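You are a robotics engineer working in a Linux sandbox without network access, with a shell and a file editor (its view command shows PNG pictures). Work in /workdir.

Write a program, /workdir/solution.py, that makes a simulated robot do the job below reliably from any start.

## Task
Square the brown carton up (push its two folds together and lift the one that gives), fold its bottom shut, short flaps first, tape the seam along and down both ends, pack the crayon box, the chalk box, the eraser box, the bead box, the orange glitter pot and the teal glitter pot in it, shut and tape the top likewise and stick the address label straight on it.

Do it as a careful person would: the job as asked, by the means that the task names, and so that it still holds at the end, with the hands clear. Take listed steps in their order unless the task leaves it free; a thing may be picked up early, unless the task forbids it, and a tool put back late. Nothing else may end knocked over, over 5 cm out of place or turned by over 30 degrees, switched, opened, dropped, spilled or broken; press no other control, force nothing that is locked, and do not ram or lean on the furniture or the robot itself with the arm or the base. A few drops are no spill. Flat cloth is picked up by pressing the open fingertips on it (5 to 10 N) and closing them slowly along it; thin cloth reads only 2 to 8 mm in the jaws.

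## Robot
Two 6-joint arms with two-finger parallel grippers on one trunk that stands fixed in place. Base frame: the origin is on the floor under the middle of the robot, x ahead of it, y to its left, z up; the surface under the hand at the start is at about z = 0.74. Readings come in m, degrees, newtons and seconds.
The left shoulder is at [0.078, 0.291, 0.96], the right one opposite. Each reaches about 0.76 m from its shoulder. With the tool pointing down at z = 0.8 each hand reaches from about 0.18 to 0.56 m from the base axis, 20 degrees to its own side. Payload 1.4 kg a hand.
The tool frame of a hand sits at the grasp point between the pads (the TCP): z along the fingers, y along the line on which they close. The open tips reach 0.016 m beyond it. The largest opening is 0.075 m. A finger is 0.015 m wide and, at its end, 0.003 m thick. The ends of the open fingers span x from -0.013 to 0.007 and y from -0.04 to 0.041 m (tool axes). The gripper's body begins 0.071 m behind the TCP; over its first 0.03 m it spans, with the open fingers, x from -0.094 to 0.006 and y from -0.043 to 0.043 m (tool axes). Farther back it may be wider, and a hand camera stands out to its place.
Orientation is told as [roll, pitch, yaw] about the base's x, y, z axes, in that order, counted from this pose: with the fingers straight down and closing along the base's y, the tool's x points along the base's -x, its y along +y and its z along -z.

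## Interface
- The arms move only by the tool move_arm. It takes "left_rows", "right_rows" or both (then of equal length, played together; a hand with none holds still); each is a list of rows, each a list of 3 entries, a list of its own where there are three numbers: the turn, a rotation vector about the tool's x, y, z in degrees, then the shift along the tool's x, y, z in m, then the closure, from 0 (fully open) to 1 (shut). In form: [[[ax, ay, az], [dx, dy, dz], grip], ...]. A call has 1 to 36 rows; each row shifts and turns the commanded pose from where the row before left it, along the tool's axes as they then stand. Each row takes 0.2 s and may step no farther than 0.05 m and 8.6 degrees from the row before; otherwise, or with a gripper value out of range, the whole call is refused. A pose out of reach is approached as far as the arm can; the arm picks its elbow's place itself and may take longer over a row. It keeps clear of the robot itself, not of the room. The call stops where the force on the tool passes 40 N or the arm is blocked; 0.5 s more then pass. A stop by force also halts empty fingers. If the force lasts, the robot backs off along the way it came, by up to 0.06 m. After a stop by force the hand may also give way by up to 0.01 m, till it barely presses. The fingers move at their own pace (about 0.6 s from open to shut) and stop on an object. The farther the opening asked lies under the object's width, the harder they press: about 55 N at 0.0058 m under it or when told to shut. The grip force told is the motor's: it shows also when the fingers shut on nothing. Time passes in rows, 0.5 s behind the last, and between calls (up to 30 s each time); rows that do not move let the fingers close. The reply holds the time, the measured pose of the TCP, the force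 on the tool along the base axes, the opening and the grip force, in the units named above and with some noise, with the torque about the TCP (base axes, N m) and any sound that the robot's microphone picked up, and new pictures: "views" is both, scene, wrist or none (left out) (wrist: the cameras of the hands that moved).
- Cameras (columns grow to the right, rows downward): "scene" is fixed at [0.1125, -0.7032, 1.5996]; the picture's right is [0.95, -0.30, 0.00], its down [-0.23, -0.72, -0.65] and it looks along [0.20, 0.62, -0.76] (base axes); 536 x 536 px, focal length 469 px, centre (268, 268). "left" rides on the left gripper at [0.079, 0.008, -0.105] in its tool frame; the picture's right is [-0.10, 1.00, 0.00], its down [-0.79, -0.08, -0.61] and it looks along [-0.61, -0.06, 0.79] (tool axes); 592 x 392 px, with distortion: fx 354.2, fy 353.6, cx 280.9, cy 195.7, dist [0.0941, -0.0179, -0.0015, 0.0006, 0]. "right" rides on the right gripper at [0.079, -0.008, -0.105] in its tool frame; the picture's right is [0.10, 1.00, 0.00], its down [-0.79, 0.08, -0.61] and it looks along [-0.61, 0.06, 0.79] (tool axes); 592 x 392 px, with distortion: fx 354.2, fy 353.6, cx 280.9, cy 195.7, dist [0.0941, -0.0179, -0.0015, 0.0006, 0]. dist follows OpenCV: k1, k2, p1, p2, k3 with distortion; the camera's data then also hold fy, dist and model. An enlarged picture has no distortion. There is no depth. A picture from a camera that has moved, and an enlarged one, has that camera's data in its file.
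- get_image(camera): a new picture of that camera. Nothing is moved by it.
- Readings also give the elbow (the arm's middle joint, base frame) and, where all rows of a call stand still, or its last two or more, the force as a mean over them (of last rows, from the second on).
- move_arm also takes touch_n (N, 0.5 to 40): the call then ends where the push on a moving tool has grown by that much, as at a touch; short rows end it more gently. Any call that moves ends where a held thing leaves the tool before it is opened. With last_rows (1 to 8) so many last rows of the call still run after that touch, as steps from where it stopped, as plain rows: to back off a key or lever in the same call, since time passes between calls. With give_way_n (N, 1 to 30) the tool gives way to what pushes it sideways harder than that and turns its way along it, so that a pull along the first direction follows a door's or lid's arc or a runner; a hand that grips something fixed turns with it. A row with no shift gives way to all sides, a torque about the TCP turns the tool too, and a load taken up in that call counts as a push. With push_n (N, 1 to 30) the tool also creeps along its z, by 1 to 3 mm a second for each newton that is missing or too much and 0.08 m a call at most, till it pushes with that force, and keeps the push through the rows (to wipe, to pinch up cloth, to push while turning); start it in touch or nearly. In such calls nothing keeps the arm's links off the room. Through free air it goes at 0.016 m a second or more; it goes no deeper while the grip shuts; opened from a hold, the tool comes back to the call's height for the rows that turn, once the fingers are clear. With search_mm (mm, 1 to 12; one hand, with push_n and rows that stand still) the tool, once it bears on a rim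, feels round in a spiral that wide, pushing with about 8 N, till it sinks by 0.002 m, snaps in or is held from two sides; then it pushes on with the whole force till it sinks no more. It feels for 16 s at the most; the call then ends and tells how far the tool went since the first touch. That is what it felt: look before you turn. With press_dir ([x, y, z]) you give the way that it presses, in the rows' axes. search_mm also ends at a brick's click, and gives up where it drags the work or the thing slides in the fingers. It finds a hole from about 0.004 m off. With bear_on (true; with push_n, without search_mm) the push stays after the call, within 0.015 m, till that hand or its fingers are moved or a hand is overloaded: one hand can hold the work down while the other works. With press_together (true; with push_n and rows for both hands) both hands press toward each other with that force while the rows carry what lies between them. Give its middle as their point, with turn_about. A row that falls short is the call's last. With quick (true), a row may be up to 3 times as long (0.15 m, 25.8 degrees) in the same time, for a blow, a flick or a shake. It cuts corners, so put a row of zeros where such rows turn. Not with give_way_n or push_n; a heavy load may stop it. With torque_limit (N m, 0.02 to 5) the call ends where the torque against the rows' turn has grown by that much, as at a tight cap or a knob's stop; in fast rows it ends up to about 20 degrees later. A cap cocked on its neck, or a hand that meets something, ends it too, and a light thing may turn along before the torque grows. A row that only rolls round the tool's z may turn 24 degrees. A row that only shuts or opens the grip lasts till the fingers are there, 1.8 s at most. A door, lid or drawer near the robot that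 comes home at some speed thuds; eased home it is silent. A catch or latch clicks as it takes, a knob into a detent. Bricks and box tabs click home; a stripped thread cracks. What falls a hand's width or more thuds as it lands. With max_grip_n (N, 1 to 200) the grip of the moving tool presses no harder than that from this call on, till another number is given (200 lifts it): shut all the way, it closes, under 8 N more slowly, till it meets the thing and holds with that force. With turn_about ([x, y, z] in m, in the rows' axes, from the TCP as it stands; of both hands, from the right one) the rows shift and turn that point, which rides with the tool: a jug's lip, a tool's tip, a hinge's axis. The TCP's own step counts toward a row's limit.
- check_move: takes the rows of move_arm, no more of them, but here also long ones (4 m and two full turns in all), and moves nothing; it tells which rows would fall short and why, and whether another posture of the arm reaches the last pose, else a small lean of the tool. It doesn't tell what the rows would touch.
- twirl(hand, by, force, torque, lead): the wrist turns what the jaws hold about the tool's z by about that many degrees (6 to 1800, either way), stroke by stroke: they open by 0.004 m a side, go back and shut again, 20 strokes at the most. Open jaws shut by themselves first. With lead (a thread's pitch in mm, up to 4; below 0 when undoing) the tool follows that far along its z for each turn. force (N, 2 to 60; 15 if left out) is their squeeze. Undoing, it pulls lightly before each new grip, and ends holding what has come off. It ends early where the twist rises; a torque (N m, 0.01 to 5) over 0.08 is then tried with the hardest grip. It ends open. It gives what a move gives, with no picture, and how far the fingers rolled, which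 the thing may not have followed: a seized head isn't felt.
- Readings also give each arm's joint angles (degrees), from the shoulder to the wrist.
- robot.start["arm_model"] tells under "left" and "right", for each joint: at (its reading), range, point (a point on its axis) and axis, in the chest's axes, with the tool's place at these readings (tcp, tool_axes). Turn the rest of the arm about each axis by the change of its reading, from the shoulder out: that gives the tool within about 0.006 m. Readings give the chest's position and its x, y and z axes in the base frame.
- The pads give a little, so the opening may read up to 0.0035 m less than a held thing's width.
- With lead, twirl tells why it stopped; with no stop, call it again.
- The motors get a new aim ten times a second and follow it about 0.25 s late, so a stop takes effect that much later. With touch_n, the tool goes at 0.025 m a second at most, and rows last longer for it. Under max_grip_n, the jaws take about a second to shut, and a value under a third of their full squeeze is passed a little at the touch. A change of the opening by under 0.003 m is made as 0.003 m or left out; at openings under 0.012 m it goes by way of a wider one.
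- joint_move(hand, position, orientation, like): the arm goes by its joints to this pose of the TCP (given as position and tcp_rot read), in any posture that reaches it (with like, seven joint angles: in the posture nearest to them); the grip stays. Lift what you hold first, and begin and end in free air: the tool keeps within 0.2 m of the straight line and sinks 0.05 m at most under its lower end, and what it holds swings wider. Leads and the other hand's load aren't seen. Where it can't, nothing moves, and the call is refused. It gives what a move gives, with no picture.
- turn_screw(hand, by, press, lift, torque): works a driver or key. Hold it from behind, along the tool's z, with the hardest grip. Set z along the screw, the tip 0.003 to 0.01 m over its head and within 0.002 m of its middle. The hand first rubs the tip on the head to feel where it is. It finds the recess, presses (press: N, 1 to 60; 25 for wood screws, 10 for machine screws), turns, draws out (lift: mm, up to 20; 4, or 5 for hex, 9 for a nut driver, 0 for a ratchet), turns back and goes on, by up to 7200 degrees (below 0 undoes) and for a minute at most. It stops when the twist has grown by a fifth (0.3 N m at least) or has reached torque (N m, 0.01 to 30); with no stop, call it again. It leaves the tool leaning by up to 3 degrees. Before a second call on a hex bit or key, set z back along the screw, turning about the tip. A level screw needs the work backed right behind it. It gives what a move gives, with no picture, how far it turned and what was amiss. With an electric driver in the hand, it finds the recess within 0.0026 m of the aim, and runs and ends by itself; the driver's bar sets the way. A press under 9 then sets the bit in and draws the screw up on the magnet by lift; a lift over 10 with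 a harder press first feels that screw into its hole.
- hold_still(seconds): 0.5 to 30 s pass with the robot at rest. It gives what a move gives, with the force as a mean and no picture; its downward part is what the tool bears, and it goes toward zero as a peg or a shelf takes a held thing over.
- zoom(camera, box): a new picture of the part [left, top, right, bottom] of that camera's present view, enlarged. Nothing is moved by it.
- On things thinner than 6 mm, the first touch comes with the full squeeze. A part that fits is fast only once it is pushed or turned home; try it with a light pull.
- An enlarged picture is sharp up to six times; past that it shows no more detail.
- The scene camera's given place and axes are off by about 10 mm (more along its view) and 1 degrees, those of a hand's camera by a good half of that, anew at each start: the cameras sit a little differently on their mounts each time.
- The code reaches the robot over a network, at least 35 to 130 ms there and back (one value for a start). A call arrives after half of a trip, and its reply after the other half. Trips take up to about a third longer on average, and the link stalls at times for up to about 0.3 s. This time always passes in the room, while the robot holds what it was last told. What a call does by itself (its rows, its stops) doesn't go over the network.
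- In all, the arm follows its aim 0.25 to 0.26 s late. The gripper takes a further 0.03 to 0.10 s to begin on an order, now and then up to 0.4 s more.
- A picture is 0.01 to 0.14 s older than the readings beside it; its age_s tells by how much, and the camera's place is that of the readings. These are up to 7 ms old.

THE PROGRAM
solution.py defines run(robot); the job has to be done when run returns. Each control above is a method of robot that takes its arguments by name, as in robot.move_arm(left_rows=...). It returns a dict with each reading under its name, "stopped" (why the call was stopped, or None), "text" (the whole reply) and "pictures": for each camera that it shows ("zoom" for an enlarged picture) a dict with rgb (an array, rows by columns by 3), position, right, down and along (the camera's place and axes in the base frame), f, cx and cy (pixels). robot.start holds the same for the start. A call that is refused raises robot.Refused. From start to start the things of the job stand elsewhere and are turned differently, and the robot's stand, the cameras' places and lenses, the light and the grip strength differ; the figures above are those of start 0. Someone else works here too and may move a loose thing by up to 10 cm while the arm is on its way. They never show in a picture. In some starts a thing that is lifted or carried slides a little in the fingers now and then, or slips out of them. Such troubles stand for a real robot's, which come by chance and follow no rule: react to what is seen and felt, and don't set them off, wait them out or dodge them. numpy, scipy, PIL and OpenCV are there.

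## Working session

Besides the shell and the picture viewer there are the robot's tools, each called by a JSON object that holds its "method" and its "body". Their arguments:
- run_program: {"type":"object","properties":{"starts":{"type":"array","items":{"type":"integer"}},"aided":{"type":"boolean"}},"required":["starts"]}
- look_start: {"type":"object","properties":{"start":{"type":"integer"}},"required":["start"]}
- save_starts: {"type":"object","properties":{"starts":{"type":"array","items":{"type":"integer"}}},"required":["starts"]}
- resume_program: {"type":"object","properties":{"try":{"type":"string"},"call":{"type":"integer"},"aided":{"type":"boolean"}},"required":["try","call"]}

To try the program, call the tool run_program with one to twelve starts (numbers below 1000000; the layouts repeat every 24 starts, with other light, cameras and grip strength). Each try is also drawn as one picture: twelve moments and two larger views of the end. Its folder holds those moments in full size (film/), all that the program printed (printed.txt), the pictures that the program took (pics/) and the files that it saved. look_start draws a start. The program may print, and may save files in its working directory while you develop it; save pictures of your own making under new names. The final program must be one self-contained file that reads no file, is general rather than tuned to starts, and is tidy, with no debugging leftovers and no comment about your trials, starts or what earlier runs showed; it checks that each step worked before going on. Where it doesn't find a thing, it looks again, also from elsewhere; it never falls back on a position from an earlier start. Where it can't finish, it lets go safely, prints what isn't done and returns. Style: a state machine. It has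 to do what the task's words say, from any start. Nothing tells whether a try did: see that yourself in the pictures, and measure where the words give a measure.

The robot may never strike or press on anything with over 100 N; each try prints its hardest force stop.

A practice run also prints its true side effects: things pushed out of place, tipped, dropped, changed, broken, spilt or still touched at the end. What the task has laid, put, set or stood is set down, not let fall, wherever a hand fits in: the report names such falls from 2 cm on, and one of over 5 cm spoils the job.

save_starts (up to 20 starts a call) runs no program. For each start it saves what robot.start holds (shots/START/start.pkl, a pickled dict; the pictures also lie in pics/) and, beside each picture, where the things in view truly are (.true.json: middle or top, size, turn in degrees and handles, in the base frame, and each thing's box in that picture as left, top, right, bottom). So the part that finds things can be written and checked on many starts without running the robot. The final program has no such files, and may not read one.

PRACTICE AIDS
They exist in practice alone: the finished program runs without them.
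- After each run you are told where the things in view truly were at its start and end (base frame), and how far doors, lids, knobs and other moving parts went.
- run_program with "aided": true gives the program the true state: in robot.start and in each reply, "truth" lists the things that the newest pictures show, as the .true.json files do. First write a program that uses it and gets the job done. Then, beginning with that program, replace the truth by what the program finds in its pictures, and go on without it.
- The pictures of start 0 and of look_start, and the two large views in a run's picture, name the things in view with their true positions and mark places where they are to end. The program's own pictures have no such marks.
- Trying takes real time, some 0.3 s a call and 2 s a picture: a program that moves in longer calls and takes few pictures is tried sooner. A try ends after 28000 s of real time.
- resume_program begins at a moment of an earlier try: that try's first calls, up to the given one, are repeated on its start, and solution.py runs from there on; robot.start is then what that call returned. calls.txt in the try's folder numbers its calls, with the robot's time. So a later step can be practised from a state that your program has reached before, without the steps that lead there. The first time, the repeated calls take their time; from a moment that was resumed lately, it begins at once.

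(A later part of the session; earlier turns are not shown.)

```bash
cd /workdir && cat src/g2_flaps.py src/g3_tape.py src/g4_turn.py
```

```text
# ---------------------------------------------------------------- folding flaps
#
# The empty carton is so light that a push from the side tips or drags it. So a flap is either pinched
# and turned, or pressed from above with the slanted edge of the shut fingers (the claw).

Key = namedtuple("Key", "angle lean width radius centred", defaults=(False,))
TOE, BALL, ARCH, HEEL = vec((-.0105, 0, .016), (-.025, 0, -.012), (-.064, 0, -.043), (-.091, 0, -.052))
SPAN = .07, -62, 1
STANCES = [(y / 1000, skew, swing) for y in range(-20, 21, 5) for skew in range(0, 25, 3) for swing in range(-15, 11, 5)]


def astride(carton, side, hold, key):
    """The tool pose whose outer fingertip lies on a flap at the key's angle, or whose jaws are centred on it.

    A hold is the place along the hinge, the hand's skew along the hinge and which way round it is."""
    along, skew, flip = hold
    R = carton.flap_frame(side, 1, key.lean).R
    point = carton.flap_frame(side, 1, key.angle) @ vec(-SKIN, along, key.radius)
    return tip_at(point + R[:, 0] * (SKIN if key.centred else max(key.width / 2, SKIN)),
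                  R @ axes(vec(0, sin(skew), -cos(skew)), y=flip * X))


def holds(low, high):
    return [(along / 100, skew, flip) for along in range(low, high + 1) for skew in range(-64, 65, 4) for flip in (1, -1)]


def clear_of(angle, width=.045):
    return Key(angle, angle, width, .09, True)


def pinch_keys(start, *angles, radius=.045):
    return [clear_of(start), Key(start, start, .045, radius, True)] + [Key(a, a, 0, radius) for a in angles]


def best_hold(body, hand, side, keys, cartons, options, partners=(None,)):
    """The hold with the most room for all keys, and its poses. The last carton and partner go on to the end."""
    cartons, partners = (list(given) + [given[-1]] * len(keys) for given in (cartons, partners))
    rooms = np.transpose([body.ease(hand, stack([astride(carton, side, hold, key) for hold in options]),
                                    [TABLE_TOP] + carton.flaps_up(side), width=key.width, partner=partner)
                          for key, carton, partner in zip(keys, cartons, partners)])
    best = np.argmin(crowding(rooms) + [.2 * abs(skew) + 200 * abs(along) for along, skew, _ in options])
    log("  hold", hand, "NFRL"[side], options[best], ints(rooms[best]))
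    return options[best], [astride(carton, side, options[best], key) for key, carton in zip(keys, cartons)]


def claw(carton, side, stance, angle, radius, part, tilt):
    """The tool pose that lays a part of the claw on a short flap, the toe toward the near end."""
    y, skew, swing = stance
    point = carton.flap_frame(side, 1, angle) @ vec(-SKIN, 0, radius) + y * carton.pose.R[:, 1]
    skew = skew + 170 * max(point[2] - carton.hinge(side).p[2], 0) + .25 * (40 - tilt)
    R = carton.pose.R @ rot(Z, swing) @ rot(X, skew) @ pointing(180, tilt, 180)
    return Pose(point - R @ part, R)


def far_keys(start, *ends):
    return ([(start, FLAP + .02, ARCH, 40)] + [(a, FLAP, ARCH, 40) for a in np.linspace(start, max(68, start + 6), 4)]
            + [(angle, radius, HEEL, 40) for angle, radius in ends])


def near_keys(start):
    return ([(start, FLAP + .02, BALL, 30)] + [(a, FLAP, BALL, 30) for a in np.linspace(start, max(45, start + 6), 4)]
            + [(max(62, start + 12), .05, TOE, 30), (74, .052, TOE, 27), (83, .052, TOE, 24)])


def best_stance(body, carton, side, keys, obstacles, liking=lambda stance: 0):
    ways = [[claw(carton, side, stance, *key) for key in keys] for stance in STANCES]
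    rooms = body.ease("right", stack([pose for way in ways for pose in way]), obstacles, width=0).reshape(len(ways), -1)
    best = np.argmin(crowding(rooms) + [liking(o) + .5 * o[1] + .3 * abs(o[2]) for o in STANCES])
    log("  stance", "NF"[side], STANCES[best], ints(rooms[best]))
    return STANCES[best], ways[best]


def press_flap(body, carton, side, keys, way):
    """Lead the claw from above a short flap down onto it, mostly downward so that the table holds the carton."""
    def force(angle, radius, part, _):
        lean = np.interp(angle, (60, 92), (13, 5)) if part is TOE else np.clip(90 - angle, 0, 15)
        size = (.003 * angle + .06) / radius if part is TOE else min(3 / sin(max(angle, 0) + lean), 7)
        return size * (sin(lean) * carton.hinge(side).R[:, 0] - cos(lean) * Z)

    body.right.presses_at = (BALL + 2 * TOE) / 3 if side == NEAR else ARCH
    body.approach("right", way[0], 1, 0)
    body.move(right=way[1], speed=.06)
    body.bear("right", [(pose, force(*key)) for pose, key in zip(way[2:], keys[2:])], vec(.15, .15, 1))


def lean_far_flap(body, carton, shapes=()):
    """Pinch the far flap and lean it in.

    With shapes, the left hand pinches the left flap, and both hands first lead the tube through these."""
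    count, cartons = len(shapes), [carton, carton, *shapes]
    keys = pinch_keys(carton.upper[FAR], *[0] * count, 25, 55) + [Key(28, 28, .045, .045, True), clear_of(28)]
    _, right = best_hold(body, "right", FAR, keys, cartons, holds(-4, 4))
    body.approach("right", right[0], closure(.045), 0)
    body.move(right=[right[1], 1, 1, 1, 1], speed=.08)
    if shapes:
        partners = body.right.angles(stack([right[1], *right[1:]]))
        keys = pinch_keys(carton.upper[LEFT], *[0] * (count + 3), radius=.057) + [clear_of(0)]
        _, left = best_hold(body, "left", LEFT, keys, cartons, holds(-9, -5), partners)
        body.approach("left", left[0], closure(.045), 0)
        body.move(left=[left[1], 1, 1, 1, 1], speed=.08); dbg("both")
        body.move(left[2:2 + count], right[2:2 + count], speed=.06, spin=20); dbg("squared")
    body.move(right=[(right[-4], -1.5 * Z), right[-3], (right[-2], FREE)] + [closure(.045)] * 3 + [right[-1]], speed=.08, spin=30)
    if shapes:
        body.move(left=[closure(.045)] * 3 + [left[-1]], speed=.08)


def truing_shapes(carton, goal):
    """The tube on its way to the goal: sheared beyond square, the more the more it has sprung back, and then square."""
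    beyond = np.clip(90 + 2.2 * (90 - carton.corner), 60, 126)
    opening = [goal._replace(pose=carton.pose.toward(goal.pose, part), corner=carton.corner + part * (90 - carton.corner))
               for part in (1 / 3, 2 / 3)]
    return opening + [goal._replace(pose=goal.pose.turned(rot(Z, .7 * (90 - corner)), goal.pose.p), corner=corner)
                      for corner in (90, (90 + beyond) / 2, beyond, (90 + beyond) / 2, 90)]


def crease_far_flap(body, carton):
    """Bend the far flap so far in that it stays between the long ones and keeps the tube square."""
    keys = far_keys(carton.upper[FAR], (90, .05), (108, .05))
    stance, way = best_stance(body, carton, FAR, keys, carton.flaps_up(FAR))
    press_flap(body, carton, FAR, keys, way)
    body.move(right=[(claw(carton, FAR, stance, 75, .05, HEEL, 40), FREE), way[2], way[0]], speed=.1)


def spanning(carton, start):
    """Poses and forces of open jaws that press the right flap down from this angle and end on both long flaps."""
    keys = (start - 10, .06, 0), (start + 8, .06, 2), (start / 2 + 45, .058, 4), (78, .054, 4), (90, .05, 4)
    return [(astride(carton, RIGHT, SPAN, Key(angle, 0, .07, radius)), force * carton.flap_frame(RIGHT, 1, angle).R[:, 0])
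            for angle, radius, force in keys]


def hold_shut(body, eyes, carton):
    """Press the right flap down and hold both long flaps with the left hand's open jaws."""
    for _ in range(3):
        body.approach("left", spanning(carton, 30)[0][0].shifted(.025 * Z), closure(.07), 0)
        carton = eyes.glance(carton, "left", bend=(0, 0, 10, 0))
        if carton.upper[RIGHT] < 15:
            break
        way = spanning(carton, np.clip(carton.upper[RIGHT], 20, 45))
        body.move(left=[*way, -14 * Z], speed=.06); dbg("both")
        if norm(body.left.lag) < .02 and body.left.lag[2] < .012:
            body.things["carton"] = carton._replace(upper=SHUT)
            return body.things["carton"]
        body.move(left=[(pose, FREE) for pose, _ in way[::-2]] + [way[0][0].shifted(.025 * Z)], speed=.1)
    raise Trouble("the last flap does not go down")


class Folding:
    """The plan for shutting the upper flaps, and its steps."""

    def __init__(self, body, eyes, carton):
        self.body, self.eyes, self.carton = body, eyes, carton
        shorts_down, one_down = self.shut(NEAR, FAR), self.shut(NEAR, FAR, LEFT)
        longs = [carton.flap(LEFT), carton.flap(RIGHT)]
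        self.foot_keys = far_keys(min(carton.upper[FAR], 56), (90, .046), (96, .045), (97, .052))
        stance, self.foot = best_stance(body, carton, FAR, self.foot_keys, longs, lambda o: 4000 * o[0] - 2 * o[2])
        self.lift = [claw(carton, FAR, stance, *key, 40)
                     for key in ((80, .05, HEEL), (45, FLAP, ARCH), (25, FLAP + .035, ARCH))]
        self.toe_keys = near_keys(min(carton.upper[NEAR], 50))
        _, self.toe = best_stance(body, carton, NEAR, self.toe_keys, longs, lambda o: 4000 * o[0])
        q = body.right.angles(stack([self.toe[-1], self.foot[-1], self.lift[-1]]))

        start, pinned = min(carton.upper[LEFT], 52), 75 if carton.lower == OPEN else 69
        keys = pinch_keys(start, *np.maximum((15, 33, 52, pinned), start)) + [clear_of(pinned, .02)]
        hold, self.turn = best_hold(body, "left", LEFT, keys, [shorts_down], holds(-9, -7), q[[0, 1, 1, 1, 2]])
        self.fork = [astride(carton, LEFT, (along,) + hold[1:], Key(0, 0, .035, radius, True))
                     for along, radius in ((-.078, .05), (-.07, .012), (-.068, -.006))]

        start = min(carton.upper[RIGHT], 45)
        keys = pinch_keys(start, *np.maximum((20, 45, 68), start)) + [Key(38, 38, .03, .045, True), clear_of(38)]
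        _, self.lean = best_hold(body, "left", RIGHT, keys, [one_down], [(.08, skew, 1) for skew in (-64, -60, -56)])
        span = [pose for pose, _ in spanning(carton, 30)]
        partners = body.left.angles(stack([*self.turn[5:], *self.lean[::2], span[0].shifted(.025 * Z), span[0], span[-1]]))
        pin = [carton.on_flap(LEFT, angle, radius, .06) for angle, radius in ((pinned, .048), (90, .044))]
        R = body.attitude("right", [pin[0] + .03 * Z, *pin], [carton.flap(RIGHT, 1, angle) for angle in (0, 20, 45)],
                          [[carton.flap(LEFT, 1, angle)] for angle in (pinned - 9, pinned - 5, 90)], partners, upright=600)
        self.pin, self.pinned = [tip_at(point, R) for point in pin], pinned

    def shut(self, *sides):
        return self.carton.folded(sides, 90)

    def follow(self, guess, **doubt):
        """See where the carton has slid to, and take the plan along."""
        pose = self.eyes.glance(guess, "left", **doubt).pose
        shift, self.carton = pose @ self.carton.pose.inverse(), self.carton._replace(pose=pose)
        for poses in (self.foot, self.lift, self.turn, self.fork, self.lean, self.pin):
            poses[:] = [shift @ pose for pose in poses]

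    def short_flaps(self):
        """The right claw folds the near flap, a left finger takes it over, and the claw then stands on both."""
        body = self.body
        press_flap(body, self.carton, NEAR, self.toe_keys, self.toe); dbg("near")
        body.things["carton"] = self.shut(NEAR)
        body.approach("left", self.turn[0], closure(.035), 0)
        self.follow(self.shut(NEAR), bend=(10, 0, 0, 4))
        body.move([self.fork[0], (self.fork[1], -1 * Z), (self.fork[2], -5 * Z)], speed=.06); dbg("fork")
        body.move(right=[(self.toe[-2].shifted(.012 * Z), FREE), self.toe[3]], speed=.1); dbg("off")
        press_flap(body, self.carton, FAR, self.foot_keys[:-1], self.foot[:-1]); dbg("toe")
        body.right.presses_at = (TOE + HEEL) / 2
        body.move((self.turn[1], FREE), (self.foot[-1], -5 * Z), speed=.08); dbg("foot")
        if body.right.lag[2] > .014:
            raise Trouble("the short flaps do not go down")
        self.follow(self.shut(NEAR, FAR), bend=(0, 0, 0, 4))

    def left_flap(self):
        """The left hand turns the left flap over the short ones, and a right fingertip pins it."""
        body, footed = self.body, self.body.right.force.any()
        if not footed:
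            body.approach("left", self.turn[0], closure(.035), 0)
        body.move(left=[self.turn[1], 1, 1, 1, 1, self.turn[2], (self.turn[3], -4 * Z)], speed=.05, spin=25)
        if not body.left.pinching:
            raise Trouble("the left flap is not between the jaws")
        if footed:
            body.move(right=[(pose, FREE) for pose in self.lift], speed=.08, spin=25)
        body.bear("left", [(pose, -6 * Z) for pose in self.turn[4:6]], vec(.5, .5, 1)); dbg("68")
        if norm(body.left.lag) > .018 or not body.left.pinching:
            raise Trouble("the left flap does not turn")
        self.follow(self.shut(NEAR, FAR).folded([LEFT], self.pinned), bend=(0, 0, 0, 4))
        body.right.presses_at = TIP
        body.approach("right", self.pin[0].shifted(.03 * Z), 1, 0); arms("above")
        body.move(right=(self.pin[0], -6 * Z), speed=.06); dbg("on")
        body.move(left=[(closure(.02), FREE)] * 2 + [self.turn[6], drawn_back(self.turn[6], .02)], speed=.08); dbg("out")
        body.move(right=(self.pin[1], -6 * Z), speed=.04); arms("flat")
        body.move(right=-13 * Z); dbg("pinned")
        body.things["carton"] = self.shut(NEAR, FAR, LEFT)
        if abs(body.right.lag[2]) > .012:
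            raise Trouble("the left flap does not go down")

    def right_flap(self):
        """The left hand leans the right flap in, presses it down and holds both long flaps with its open jaws."""
        body, lean = self.body, self.lean
        body.approach("left", lean[0].shifted(.015 * Z), closure(.045), 0)
        self.follow(self.shut(NEAR, FAR, LEFT), bend=(0, 0, 5, 0))
        if norm(body.right.tip - self.pin[1] @ TIP) > .028:
            raise Trouble("the left flap has slipped from under the finger")
        body.move(left=[*lean[:2], 1, 1, 1, 1, *lean[2:6], *[closure(.045)] * 3, lean[6]], speed=.08, spin=30); dbg("leaned")
        body.things["carton"] = self.shut(NEAR, FAR, LEFT).folded([RIGHT], 32)
        carton = hold_shut(body, self.eyes, body.things["carton"])
        body.move(right=[FREE, body.right.aimed.shifted(.04 * Z)], speed=.1)
        return carton


# ---------------------------------------------------------------- the tape gun
#
# The gun's frame: x toward its nose, z up from the plate that it lies on. To tape, the hand must hold the
# handle with its camera toward the nose, which the wrist only manages once the gun has been laid askew.

ROLLER, ROLLER_RADIUS = vec(.143, -.05, .029), .012
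GUN_BALLS = vec((.137, -.051, .014, .014), (.137, -.051, .042, .014), (.105, -.035, .028, .028), (.032, .009, .028, .056),
                (-.06, -.017, .029, .016), (-.1, -.017, .029, .016), (-.142, -.017, .029, .016))
END, LEG = LONG / 2 + SKIN, .042


def gun_grip(tilt, turn=0):
    return tip_at(vec(-.055, -.017, .005), rot(Y, -tilt) @ rot(Z, turn) @ DOWN)


REVERSED = gun_grip(10, 180)


def gun_room(gun, obstacles):
    return min((distance_to(box, gun @ GUN_BALLS[:, :3]) - GUN_BALLS[:, 3]).min() for box in obstacles)


def grip_rooms(body, places, grips, obstacles=()):
    """For each place of the gun, the least room that the hand has for taking it in these grips."""
    return body.easiest("right", [[(place @ grip).shifted(up * Z) for grip in grips for up in (0, .07)] for place in places],
                        obstacles, width=.05)


def plain_grip(body, gun):
    """The most upright grip that reaches the gun where it lies."""
    grips = [gun_grip(tilt) for tilt in (10, 16, 22, 28)]
    return max(grips, key=lambda grip: min(grip_rooms(body, [gun], [grip])[0], 8))


def gun_rest(body, grip, obstacles, on_table):
    """A free place where the gun can be laid down in this grip and taken up in the reversed one."""
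    places = [level(x, y, TABLE, yaw) for x in np.arange(.21, .6, .015) for y in np.arange(-.63, -.1, .015)
              for yaw in (*range(-100, -20, 5), *range(20, 111, 5))]
    places = [place for place in places if on_table(place @ vec((-.03, -.02, 0), (.05, .03, 0), (.06, -.04, 0))).min() > .005]
    places = [place for place, room in zip(places, grip_rooms(body, places, [grip, REVERSED])) if room > 6]
    balls = np.array([place @ GUN_BALLS[:, :3] for place in places])
    gaps = np.min([(distance_to(box, balls) - GUN_BALLS[:, 3]).min(1) for box in obstacles], 0)
    rooms = grip_rooms(body, places, [grip, REVERSED], obstacles)
    best = np.argmax(np.minimum(1000 * gaps, 30) + np.minimum(rooms, 20) - 30 * ((gaps < .008) | (rooms < 6)))
    log("  gun rest", places[best].p, round(places[best].yaw), round(1000 * gaps[best]), round(rooms[best]))
    return places[best]


def over_gun(body, gun, grip):
    body.approach("right", (gun @ grip).shifted(.07 * Z), closure(.05), 0)


def holds_gun(body):
    return .014 < body.right.width < .028


def take_gun(body, gun, grip):
    """From above the gun, take it up; tell whether the jaws hold its handle."""
    pose, arm = gun @ grip, body.right
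    body.move(right=pose.shifted(.025 * Z))
    body.settle("right")
    body.move(right=pose, speed=.05)
    body.settle("right", tries=1)
    body.move(right=[1, 1, 1, 1], max_grip_n=200); arms("gun", ["right"])
    if not holds_gun(body):
        body.move(right=[closure(.05)] * 3 + [pose.shifted(.07 * Z)])
        return False
    del body.things["gun"]
    arm.carry(arm.pose.inverse() @ gun, GUN_BALLS, 4.3, vec(.02, 0, .028))
    body.move(right=pose.shifted(.07 * Z), speed=.08)
    return holds_gun(body)


def lay_gun(body, gun):
    arm = body.right
    pose = gun @ arm.held.inverse()
    body.travel("right", pose.shifted(.07 * Z))
    body.move(right=pose.shifted(.015 * Z), speed=.1)
    body.settle("right")
    body.move(right=pose, speed=.04)
    arm.carry()
    body.move(right=[pose] + [closure(.05)] * 3 + [pose.shifted(.07 * Z)], speed=.1)


class Taping:
    """The gun's way over a shut carton. In the seam's frame x runs from the far end to the near end and z is
    the height over the lid; the gun leans into the way that it goes."""

    def __init__(self, body, carton):
        self.body, self.arm = body, body.right
        self.seam = carton.pose @ level(0, 0, HINGE_HEIGHT[LEFT] + SKIN, 180)
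        self.trim = np.zeros(3)
        self.arm.presses_at = self.arm.held @ ROLLER

    def pose(self, x, z, lean):
        R = np.column_stack([-sin(lean) * X - cos(lean) * Z, sin(lean) * Z - cos(lean) * X, Y])
        return self.seam @ Pose(vec(x, 0, z) + self.trim - R @ ROLLER, R) @ self.arm.held.inverse()

    @property
    def roller(self):
        return self.seam.local(self.arm.pose @ self.arm.presses_at)

    def roll(self, x, z, lean, push_x=0.0, push_z=0.0):
        """Go to a place, pressing. What the soft arm falls short of it across the push is added next time."""
        push = vec(push_x, 0, push_z)
        self.body.move(right=(self.pose(x, z, lean), self.seam.R @ push), speed=.05)
        short = vec(x, 0, z) - self.roller
        self.trim = np.clip(self.trim + .6 * (short - dot(short, unit(push)) * unit(push)), -.025, .025)
        log("  #%d" % self.body.robot.calls, ints(vec(1000 * x, 1000 * z, lean, push_x, push_z)), ints(1000 * self.roller), "trim", ints(1000 * self.trim))
        if abs(self.roller[0]) < END - .005 and self.roller[2] < -.005:
            raise Trouble("the carton has given way to the gun")

    def begin(self):
        """Up the far wall, over its edge and on until the roller holds both flaps.

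        The soft arm springs ahead from the edge. So the push turns downward as soon as the roller is up on it."""
        wall = -END - ROLLER_RADIUS
        self.body.approach("right", self.pose(wall - .03, -LEG, -15), None, 0)
        self.body.move(right=self.pose(wall - .014, -LEG, -15), speed=.05)
        self.body.settle("right")
        self.trim[2], self.body.heard = .008, ""
        self.roll(wall, -LEG, -15, 3)
        wall = self.roller[0]
        for z in (-LEG, -.031, -.022, -.015):
            self.roll(wall, z, -15, 5)
        if "rip" not in self.body.heard:
            raise Trouble("the tape does not unwind")
        for step in range(20):
            x, _, z = self.roller
            wall = x if z < -.004 else wall
            if x > wall + .014:
                break
            if z < .004:
                self.roll(wall, .003 * step - .011, -15, 2)
            else:
                self.trim[::2] = 0
                self.roll(x + .003, z, -15, 2, -1)
        self.trim[::2] = 0
        for x in np.linspace(max(x - .008, wall + .02), -.02, 5):
            self.roll(x, ROLLER_RADIUS, 25 + 250 * x, 0, -6)
            if self.roller[2] < -.005:
                raise Trouble("the roller has not got over the edge")

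    def finish(self):
        """Along the seam, over the near edge and down the wall; then tip the blade into the tape."""
        for x in (.01, .045, .075, END - .01):
            self.roll(x, ROLLER_RADIUS, 25 + 250 * x, 0, -6)
        top = self.roller[2]
        for _ in range(12):
            x, _, z = self.roller
            if z < top - ROLLER_RADIUS - .005:
                break
            round_edge = np.degrees(np.arccos(np.clip(1 - (top - z - .002) / ROLLER_RADIUS, 0, 1)))
            ahead = min(round_edge + 20, 90)
            self.roll(x + .007 * cos(ahead), z - .007 * sin(ahead), 52, -3 * sin(round_edge), -3 * cos(round_edge))
        wall, self.trim[0] = self.roller[0], 0
        for z in (-.015, -.03, -LEG):
            self.roll(wall, min(z, self.roller[2]), 52, -9)
        for lean in (38, 25):
            self.roll(wall, -LEG, lean, -7)
        self.body.move(right=[(self.pose(wall + .035, -.04, 25), FREE), self.pose(wall + .04, .05, 25)], speed=.08)

    def hold_down(self, carton):
        """Move the left hand from the seam to the left flap, to hold the carton against the gun."""
        ways = stack([self.pose(*key) for key in ((-.02, .012, 20), (.04, .012, 35), (.09, .012, 48), (.12, .01, 52), (.12, -LEG, 52))])
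        put_finger(self.body, "left", [self.seam @ vec(0, -.06, .002)], carton, 18, self.arm.angles(ways))


# ---------------------------------------------------------------- tipping the carton over

AXLE = vec(-.06, 0, -.008)


def postures(carton):
    """The carton with its bottom taped: on its open flaps, on its end and on its bottom."""
    x, y, yaw = *carton.pose.p[:2], heading(carton.pose.R[:, 1]) - 90
    on_end = level(x, y, TABLE + LONG / 2 + SKIN, yaw) @ Pose(np.zeros(3), rot(Y, -90))
    return standing(x, y, yaw, upper=SHUT), Carton(on_end, 90.0, OPEN, SHUT), standing(x, y, yaw, lower=SHUT)


def tip_over(body, carton):
    """Two fingertips on the long walls make an axle. Lifted by it the carton swings onto its end."""
    ground = level(*carton.pose.p[:2], TABLE, carton.pose.yaw)
    inward, start = ground.R[:, 1], ground.local(carton.pose @ AXLE)
    top = vec(-.015, 0, np.linalg.norm(carton.pose.local(corners_of(carton.hull))[:, ::2] - AXLE[::2], axis=1).max() + .035)
    end = vec(0, 0, LONG / 2 - AXLE[0] + .002)
    axles = ground @ np.vstack([np.linspace(start, top, 9), np.linspace(top, end, 6)])
    sweep = block(ground, (-.3, -SHORT / 2 - SKIN, 0), (.2, SHORT / 2 + SKIN, .3))
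    ways, keys = {}, [0, 8, 9, 14]
    for hand in HANDS:
        points = axles + SIDE[hand] * (SHORT / 2 + SKIN + .001) * inward
        rooms = body.rooms(hand, points[keys], [TABLE_TOP] + body.surroundings, [[sweep]] * len(keys))
        turning = Slerp(keys, Rotation.from_matrix(smoothest(rooms - 6)))
        ways[hand] = [tip_at(point, turning(k).as_matrix()) for k, point in enumerate(points)]
        body.approach(hand, ways[hand][0].shifted(.022 * SIDE[hand] * inward), 1, 0)
    body.move(ways["left"][0], ways["right"][0], speed=.04)
    body.clamp(ways["left"], ways["right"], 12)
    body.move(*([FREE, body.arms[hand].aimed.shifted(.025 * SIDE[hand] * inward)] for hand in HANDS), speed=.06)
```

```bash
cd /workdir && cat src/g7_see.py
```

```text
# ---------------------------------------------------------------- finding things
#
# A thing is found by painting its outline over a picture and moving it until it covers its own colours.

def tint(own, otherwise=0.3, background=is_table):
    """Evidence for a thing in each pixel: 1 for its own colour, -1 for the background's."""
    return lambda rgb: np.where(own(rgb), 1, np.where(background(rgb), -1, otherwise)).astype(np.float32)


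def hued(hues, saturations, values=(45, 999)):
    return lambda rgb: coloured(rgb, hues, saturations, values)


def is_bright_green(rgb):
    return coloured(rgb, (105, 160), (.28, 1)) & (rgb[..., 1] - (rgb[..., 0] + rgb[..., 2]) / 2 > 41)


def is_orange(rgb):
    return coloured(rgb, (14, 35), (.57, 1), (150, 999)) | coloured(rgb, (14, 27), (.46, 1), (170, 999))


def is_yellow(rgb):
    return coloured(rgb, (41, 70), (.38, 1), (45, 999)) | coloured(rgb, (45, 62), (.3, 1), (160, 999))


def is_white(rgb):
    return coloured(rgb, (0, 360), (0, .2), (135, 999)) & ~is_table(rgb)


def drum(x, y, radius, low, high):
    return np.array([vec(x + radius * cos(a), y + radius * sin(a), z) for a in range(0, 360, 20) for z in (low, high)])


def brick(low, high, frame=BASE):
    return corners_of(block(frame, low, high))


# A look has layers, each a tint and the convex parts that have it, and the ways that the thing may be turned.
Look = namedtuple("Look", "layers yaws")
COLOURS = {"crayon box": is_yellow, "chalk box": is_bright_green,
           "eraser box": hued((250, 285), (.2, 1)), "bead box": hued((318, 352), (.14, .6)),
           "orange glitter pot": is_orange, "teal glitter pot": hued((174, 196), (.38, 1))}
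CARD_FACE = Pose(np.zeros(3), rot(Y, 25))
LOOKS = {name: Look([(tint(COLOURS[name]), [drum(0, 0, good.size[0] / 2, 0, good.size[2]) if is_round(good) else rim(good)])],
                    [0] if is_round(good) else range(0, 180, 10)) for name, good in GOODS.items()}
LOOKS["gun"] = Look([(tint(hued((348, 372), (.42, 1)), -.6),
                      [drum(.032, .009, .034, .052, .056), brick((-.153, -.028, .013), (-.028, -.006, .045))])], range(0, 360, 8))
LOOKS["feeder"] = Look([(tint(hued((190, 260), (.08, .6), (10, 130)), 0), [brick((-.031, -.058, 0), (.083, .058, .072))]),
                        (tint(is_white, -.6), [brick((*-LABEL / 2, .075), (*LABEL / 2, .075))])], range(0, 360, 10))
LOOKS["card"] = Look([(tint(is_white, .5), [brick((0, -.21, 0), (.003, .21, .297), CARD_FACE)])], range(-40, 41, 10))
BOARD = tint(hued((14, 50), (.24, .9), (25, 999)), -.1, lambda rgb: is_table(rgb) | is_white(rgb))

Fit = namedtuple("Fit", "found own contrast seen")
UNSEEN = Fit(None, 0.0, 0.0, 0.0)


def merit(fit):
    return fit.own * fit.contrast


class View:
    """A picture redrawn round a point, as evidence for the layers of a look."""

    SIZE = 200

    def __init__(self, camera, middle, radius, tints):
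        away = middle - camera.pose.p
        self.pose = Pose(camera.pose.p, axes(away, x=camera.pose.R[:, 0]))
        self.f = self.SIZE / 2 * np.sqrt(max(dot(away, away) / radius ** 2 - 1, .7))
        across = (np.arange(self.SIZE) - (self.SIZE - 1) / 2) / self.f
        spots = self.pose @ np.stack(np.broadcast_arrays(across, across[:, None], 1.0), -1)
        self.rgb, self.seen = camera.colours(spots)
        self.evidence = [test(self.rgb) * self.seen for test in tints]

    def project(self, points):
        local = self.pose.local(points)
        return local[..., :2] * (self.f / np.maximum(local[..., 2:], .02)) + (self.SIZE - 1) / 2

    def masks(self, layers):
        picture = np.zeros((self.SIZE, self.SIZE), np.uint8)
        for number, parts in enumerate(layers, 1):
            for part in parts:
                cv2.fillConvexPoly(picture, cv2.convexHull((16 * self.project(part) + .5).astype(np.int32)), number, shift=4)
        return [(picture == number + 1).view(np.uint8) for number in range(len(layers))]

    def score(self, layers):
        return sum(cv2.mean(evidence, mask)[0] * cv2.countNonZero(mask)
                   for evidence, mask in zip(self.evidence, self.masks(layers)))

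    def evidence_round(self, layers):
        """For the last layer: the evidence within its outline and round it, and how much of it is seen."""
        mask = self.masks(layers)[-1]
        ring = cv2.dilate(mask, np.ones((17, 17), np.uint8)) > cv2.dilate(mask, np.ones((5, 5), np.uint8))
        within = self.evidence[-1][(mask > 0) & self.seen]
        return within, self.evidence[-1][ring & self.seen], len(within) / max(mask.sum(), 1)


def judged(views, found, layers):
    within, ring, seen = zip(*(view.evidence_round(layers) for view in views))
    within, ring = np.concatenate(within), np.concatenate(ring)
    if min(len(within), len(ring)) < 20:
        return UNSEEN
    return Fit(found, (within == 1).mean(), within.mean() - ring.mean(), sum(seen))


def search(score, spread, rounds=20):
    """The numbers with the highest score, sought at random in a cloud that narrows round the best ones."""
    random, size = np.random.default_rng(0), 12 + 4 * len(spread)
    weights = np.log(size // 4 + .5) - np.log(np.arange(1, size // 4 + 1))
    weights /= weights.sum()
    best, cloud = np.zeros(len(spread)), np.diag(np.square(spread) + 1e-14)
    for _ in range(rounds):
        steps = random.normal(size=(size, len(spread))) @ np.linalg.cholesky(cloud).T
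        good = steps[np.argsort([-score(best + step) for step in steps])[:len(weights)]]
        best, cloud = best + weights @ good, .5 * cloud + .5 * good.T @ (good * weights[:, None])
    return best


def layers_at(look, place):
    return [[place @ part for part in parts] for _, parts in look.layers]


def views_of(cameras, points, margin, tints):
    middle = (points.min(0) + points.max(0)) / 2
    return [View(camera, middle, np.linalg.norm(points - middle, axis=1).max() + margin, tints) for camera in cameras]


def locate(cameras, look, place, spread=.01, turns=(0,)):
    """Where a thing lies that is near a place, turned from it by about one of these angles."""
    anchor = place @ look.layers[0][1][0].mean(0)
    starts = [place.turned(rot(Z, turn), anchor) for turn in turns]
    points = np.vstack([part for start in starts for parts in layers_at(look, start) for part in parts])
    views = views_of(cameras, points, .01 + 2 * spread, [test for test, _ in look.layers])

    def score(place):
        return sum(view.score(layers_at(look, place)) for view in views)

    def varied(x):
        return start.turned(rot(Z, x[2]), anchor).shifted(vec(x[0], x[1], 0))

    start = max(starts, key=score)
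    found = varied(search(lambda x: score(varied(x)), (spread, spread, 8.0 * (len(look.yaws) > 1))))
    return judged(views, found, layers_at(look, found))


def spot(camera, look):
    """The likeliest place of a thing anywhere in a picture."""
    test, (part, *_) = look.layers[0]
    anchor, step = part.mean(0), .002
    size = np.sqrt(part[:, :2].var(0).mean())
    points = grid((.1, -.75), (1.05, .75), step, TABLE + (part[:, 2].max() + anchor[2]) / 2)
    colours, seen = camera.colours(points)
    own = cv2.resize(((test(colours) == 1) & seen).astype(np.float32), None, fx=.5, fy=.5, interpolation=cv2.INTER_AREA)
    points = points[:2 * own.shape[0]:2, :2 * own.shape[1]:2]
    density = cv2.GaussianBlur(own, (0, 0), .35 * size / step) - cv2.GaussianBlur(own, (0, 0), size / step)
    fits = []
    for _ in range(3):
        at = points[np.unravel_index(density.argmax(), density.shape)]
        density[np.linalg.norm(points - at, axis=-1) < 2 * size] = 0
        fit = locate([camera], look, level(*(at - anchor)[:2], TABLE, 0), size / 3, look.yaws)
        fits.append(fit if fit is UNSEEN else locate([camera], look, fit.found, size / 6, (0, 90)[:1 + (len(look.yaws) == 18)]))
    return max(fits, key=lambda fit: merit(fit) * min(fit.seen / .4, 1))


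def table_top(camera):
    """The corners of what a picture shows of the table. Each edge is where most rows of its green end."""
    points = grid((.1, -.9), (1.3, .9), .005, TABLE)
    colours, seen = camera.colours(points)
    green = is_table(colours) & seen
    shade = np.log((colours + 5) / np.median(colours[green], 0))
    pieces, _ = ndimage.label(ndimage.binary_opening(green & (np.ptp(shade, axis=-1) < .16), iterations=3))
    sizes = np.bincount(pieces.ravel())
    green = (pieces > 0) & (sizes[pieces] > sizes[1:].max() / 5)
    x, y = (np.where(green, points[..., k], np.nan) for k in range(2))
    x, y = x[:, green.any(0)], y[green.any(1)]
    (near, far), (right, left) = ((np.percentile(np.nanmin(side, k), 25), np.percentile(np.nanmax(side, k), 75))
                                  for k, side in enumerate((x, y)))
    return vec((near, right), (far, right), (far, left), (near, left))


def grounded(carton):
    return carton._replace(pose=carton.pose.shifted((TABLE - panel_corners(carton)[..., 2].min()) * Z))


def panel_corners(carton):
    return np.array([corners_of(panel) for panel in carton.panels])


def open_edges(carton, eye):
    """Points on the edges of the upper flaps and on the corners of the walls, their directions,
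    which of them lie on a cut edge that shows the board's flutes, and which are in sight."""
    panels = carton.panels
    frames, halves = stack([panel.pose for panel in panels]), np.array([panel.half for panel in panels])
    along = np.linspace(-.85, .85, 6)
    spots = vec(*[(0, t, 1) for t in np.linspace(-.9, .9, 20)], *[(0, s, t) for s in (1, -1) for t in along])
    points = frames.p[:8, None] + np.einsum("nij,nkj->nki", frames.R[:8], spots * halves[:8, None])
    directions = np.where(spots[:, 2:] == 1, frames.R[:8, None, :, 1], frames.R[:8, None, :, 2])
    points, directions = points.reshape(-1, 3), directions.reshape(-1, 3)
    start, end = (np.einsum("nji,nkj->nki", frames.R, p - frames.p[:, None]) for p in (points, eye[None]))
    part = start[..., :1] / (start[..., :1] - end[..., :1] + 1e-9)
    crossed = (np.abs(start + part * (end - start))[..., 1:] < halves[:, None, 1:]).all(-1)
    cut = np.outer(np.arange(8) > 3, spots[:, 2] == 1).ravel()
    return points, directions, cut, ~(crossed & (np.abs(start[..., 0]) > .005) & (part[..., 0] > 0)).any(0)


def locate_carton(cameras, carton, spread=.012, turn=6.0, shear=0.0, bend=(6.0,) * 4):
    """The carton as it stands or lies, from a guess and how far its place, corner and upper flaps may be off."""
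    views = views_of(cameras, panel_corners(carton).reshape(-1, 3), .015 + 2 * spread, [BOARD])
    slopes = [np.dstack(np.gradient(cv2.GaussianBlur(np.log(view.rgb.sum(-1) + 30), (0, 0), .9))[::-1]) * view.seen[..., None]
              for view in views]
    spreads = vec(spread, spread, turn, shear, *bend)

    def varied(x):
        pose = carton.pose.turned(rot(Z, x[2]), carton.pose.p).shifted(vec(x[0], x[1], 0))
        corner = np.clip(carton.corner + np.clip(x[3], -55, 55), 2, 178)
        return grounded(Carton(pose, corner, tuple(np.clip(carton.upper + x[4:], -40, 100).round(2)), carton.lower))

    def score(x, sharp=0.0):
        guess = varied(x)
        total = sum(view.score([panel_corners(guess)]) for view in views) - 12 * np.sum(np.log1p((x / (spreads + 1e-6)) ** 2 / 2))
        for view, slope in zip(views, slopes) if sharp else ():
            points, directions, cut, shown = open_edges(guess, view.pose.p)
            pixels = view.project(points)
            along = unit(view.project(points + .01 * directions) - pixels)
            there = cv2.remap(slope, pixels[None].astype(np.float32), None, cv2.INTER_LINEAR)[0]
            step, flutes = np.abs(dot(there, along[:, ::-1] * vec(-1, 1))), np.abs(dot(there, along)) * cut
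            total += sharp * (np.minimum(step / .06, 1) + 1.5 * np.minimum(flutes / .04, 1)) @ shown
        return total

    x = search(score, spreads, 16)
    for _ in range(3):
        before = x
        for side in np.argsort(bend)[::-1][:np.count_nonzero(bend)]:
            changes = [change for change in np.arange(-25, 101, 2.5) - carton.upper[side] if abs(change) <= 4 * bend[side]]
            x = max((x + (change - x[4 + side]) * np.eye(8)[4 + side] for change in changes), key=lambda x: score(x, 6))
        settled = np.abs(x - before).max() < 12
        fine = np.minimum(spreads, vec(.002, .002, 1, 1.5, 3, 3, 3, 3) * (1 if settled else 4))
        x = x + search(lambda step: score(x + step, 6), fine, 12)
        if settled:
            break
    rivals = [varied(x)] + [varied(x)._replace(upper=SHUT)] * (min(bend) > 20)
    return max((judged(views, rival, [panel_corners(rival)]) for rival in rivals), key=merit)


def across_the_seam(camera, carton, points):
    """Colours at points of the carton's seam (middle row) and on bare board to both sides, and which are seen."""
    return camera.colours(carton.pose @ (points + vec(-.052, 0, .052)[:, None, None] * Y))


def tape_on_lid(camera, carton):
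    """The part of the seam that shows tape, which from above is less blue than the board."""
    points = vec(*[(x, y, HINGE_HEIGHT[LEFT] + SKIN) for x in np.linspace(-.095, .095, 20) for y in (-.006, .006)])
    colours, seen = across_the_seam(camera, carton, points)
    blue = colours[..., 2] / (colours[..., 0] + 1)
    beside = np.where(seen, blue, 9)[::2].min(0)
    seen = seen[1] & (beside < 9)
    return (blue[1] < beside - .09)[seen].mean() if seen.mean() > .3 else np.nan


def tape_on_end(camera, carton, end):
    """The same for an end wall, where the tape has another hue than the board, or gleams."""
    points = vec(*[(end * END, y, HINGE_HEIGHT[LEFT] - z) for y in np.linspace(-.012, .012, 5) for z in (.012, .017, .022)])
    colours, seen = across_the_seam(camera, carton, points)
    shades, seen = np.log(colours + 5), seen.all(0)
    red, green, blue = (shades[1] - shades[::2].mean(0)).T
    unlike = np.abs(green - red) / .05 + np.abs(blue - red) / .2 + red.clip(0) / .15
    return (unlike > 1.5)[seen].mean() if seen.mean() > .3 else np.nan


def is_sure(fit, seen=.5):
    return fit.own > .15 and fit.contrast > .8 and fit.seen > seen


def outline_of(name, place):
    """The block that the arms keep away from."""
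    if name in GOODS:
        return solid(GOODS[name], place)
    return {"gun": block(place, (-.155, -.065, 0), (.155, .065, .06)), "feeder": feeder_under(place.shifted(.075 * Z)),
            "card": block(place @ CARD_FACE, (0, -.21, 0), (.15, .21, .3))}[name]


class Eyes:
    """Knows where the things lie, and looks for them again when asked."""

    LOOKOUTS = (("left", .45, .35), ("right", .45, -.35), ("left", .6, .15), ("right", .6, -.1), ("left", .35, .1))

    def __init__(self, body):
        self.body, self.places, self.table = body, {}, None

    def on_table(self, points):
        """How far points lie within the table's edges."""
        return inside(self.table, points)

    def note(self, name, place):
        self.places[name], self.body.things[name] = place, outline_of(name, place)
        return place

    def beside_carton(self, name, camera):
        """The picture, with what the carton may hide of one of the goods marked as unseen."""
        carton = self.body.things.get("carton")
        if name in GOODS and isinstance(carton, Carton):
            camera = camera.placed(camera.pose)
            camera.clear = camera.clear.copy()
            points = panel_corners(carton).reshape(-1, 3)
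            if camera.pose.local(points)[:, 2].min() > .03:
                cv2.fillConvexPoly(camera.clear, cv2.convexHull(camera.project(points).astype(np.int32)), 0)
        return camera

    def overviews(self):
        """Pictures of the table: from the scene camera, and then from hands that are free to look round."""
        body = self.body
        body.park(*body.idle)
        camera = body.overview()
        if self.table is None:
            self.table = table_top(camera)
        yield camera.confine(self.table)
        for hand, x, y in self.LOOKOUTS:
            if hand in body.idle:
                camera = body.view(hand, vec(x, y, TABLE), .4)
                body.park(hand)
                yield camera.confine(self.table)

    def seek(self, *names):
        """Look for things all over the table; give the names of those that were not found."""
        missing = list(names)
        for camera in self.overviews():
            for name in list(missing):
                fit = spot(self.beside_carton(name, camera), LOOKS[name]); seen(name, fit, [camera])
                if is_sure(fit, .4):
                    self.note(name, fit.found)
                    missing.remove(name)
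            if not missing:
                break
        return missing

    def find(self, name):
        if self.seek(name):
            raise Trouble(f"the {name} is not to be seen")
        return self.places[name]

    def confirm(self, name, hand):
        """Whether a hand's camera, or else the scene camera, shows the thing about where it was; notes just where."""
        was, cameras = self.places[name], [self.body.picture(hand)]
        if name in GOODS:
            cameras.append(self.beside_carton(name, self.body.look(was.p, .12)))
        fit = locate(cameras, LOOKS[name], was, .006); seen(name, fit, cameras)
        if is_sure(fit, .2):
            return near(self.note(name, fit.found), was, .012, 8)
        self.find(name)
        return False

    def gone(self, name, hand):
        """Whether bare table shows where one of the goods has just been seen."""
        layers = layers_at(LOOKS[name], self.places[name])
        cameras = [self.body.picture(hand), self.beside_carton(name, self.body.look(self.places[name].p, .12))]
        views = views_of(cameras, layers[0][0], .01, [LOOKS[name].layers[0][0]])
        within = np.concatenate([view.evidence_round(layers)[0] for view in views]); log("   gone?", len(within), np.round((within == -1).sum() / max(len(within), 1), 2))
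        return (within == -1).sum() > .35 * len(within) + 50

    def flat(self, guess=None):
        """The frame of the flat carton: near a guess, or anywhere on the table."""
        body = self.body
        flat = guess and flat_from_edges([body.look(guess.p, .28)], guess)
        for camera in () if flat else self.overviews():
            flat = spot_flat(camera)
            close = flat and (body.look(flat.p, .28) if near(camera.pose, body.scene.pose, .1, 10) else camera)
            flat = flat and facing_of_flat(close, flat)
            flat = flat and (flat_from_edges([close], flat) or flat)
            if flat:
                break
        if not flat:
            raise Trouble("the flat carton is not to be seen")
        body.things["carton"] = moved(FLAT, flat); seen("flat", flat, [])
        return flat

    def glance(self, guess, hand, **doubt):
        """The carton as the scene camera and a hand's camera show it just now; the guess if they do not."""
        cameras = [self.body.picture(hand), self.body.look(guess.pose.p + .03 * Z, .26)]
        fit = locate_carton(cameras, guess, spread=.011, turn=4, **doubt); seen("carton", fit, cameras, guess, doubt)
        self.body.things["carton"] = fit.found if fit.own > .7 and fit.contrast > 1.2 else guess
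        return self.body.things["carton"]

    def carton(self, guesses, views=1, **doubt):
        """The carton as it is now, from the best of these guesses and at least so many views; None if it is like none."""
        body, guess = self.body, guesses[0]
        points = panel_corners(guess).reshape(-1, 3)
        body.things["carton"] = guess
        body.unblock(points)
        cameras = [body.look(points.mean(0), .26)]
        for hand in [None] + body.idle[::-1]:
            if hand:
                cameras.append(body.view(hand, guess.pose.p, .38, guess.pose.R @ vec(-SIDE[hand], 0, 1)))
                body.park(hand)
            if len(cameras) < min(views, 1 + len(body.idle)):
                continue
            fit = max((locate_carton(cameras, other, **doubt) for other in guesses), key=merit); seen("carton", fit, cameras, guess, doubt)
            if fit.own > .75 and fit.contrast > 1.35 and fit.seen > .55:
                body.things["carton"] = fit.found
                return fit.found
        return None

    def tape_missing(self, carton):
        """Whether the seam or an end wall is seen to lack tape."""
        body = self.body
        parts = [tape_on_lid(body.look(carton.pose.p + .04 * Z, .15), carton)]
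        for hand, end in zip(HANDS, (-1, 1)):
            camera = body.view(hand, carton.pose @ vec(end * END, 0, .025), .24, carton.pose.R @ vec(end, 0, .5)); keep(camera, "tape_" + hand); dump(camera, "tape_" + hand, carton=carton)
            parts.append(tape_on_end(camera, carton, end))
            body.park(hand)
        log("  tape seen", np.round(parts, 2))
        return (np.array(parts) < (.92, .4, .4)).any()

    def in_carton(self, name, carton):
        """Whether the left hand's camera, from over the carton, shows one of the goods in it."""
        good, camera = GOODS[name], self.body.picture("left"); keep(camera, "in_" + name)
        colours, seen = camera.colours(carton.pose @ grid((-.1, -.07), (.1, .07), .003, FLOOR + good.goes_to[2] + good.size[2])); log("   in carton", (COLOURS[name](colours) & seen).sum(), seen.mean().round(2))
        return (COLOURS[name](colours) & seen).sum() > 8

    def label(self, place, slope=0.0):
        """The label near its place on the lid, sloping down to it by this much; None if it is not there."""
        sheet = brick((-LABEL[0], -LABEL[1] / 2, 0), (0, LABEL[1] / 2, 0), Pose(LABEL[0] / 2 * X, rot(Y, slope)))
        cameras = [self.body.look(place.p, .15)]
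        fit = locate(cameras, Look([(tint(is_white, -.6), [sheet])], (0, 180)), place, .012); seen("label", fit, cameras, place)
        return fit.found if fit.own > .5 and fit.seen > .3 else None

    def posture(self, guess):
        """The carton as it stands while it is being turned over. Its outline is the same either way up."""
        body = self.body
        body.park(*HANDS)
        cameras = [body.look(guess.pose.p, .32)]
        for hand in HANDS:
            cameras.append(body.view(hand, guess.pose.p, .42, vec(-.5, SIDE[hand], .8)))
            body.park(hand)
        for spread, turn in ((.02, 8), (.06, 25)):
            fits = [locate_carton(cameras, carton, spread, turn, bend=(0,) * 4) for carton in postures(guess)[:2]]; [seen("carton", fit, cameras, guess, {}) for fit in fits]
            fit = max(fits, key=merit)
            if fit.own > .85 and fit.contrast > 1.4 and abs(merit(fits[0]) - merit(fits[1])) > .15:
                upright = fit is fits[0] and not tape_on_lid(cameras[0], fit.found) > .5; log("  tape on lid", tape_on_lid(cameras[0], fit.found))
                body.things["carton"] = postures(fit.found)[2] if upright else fit.found
                return body.things["carton"]
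        raise Trouble("the carton is not as expected")
```

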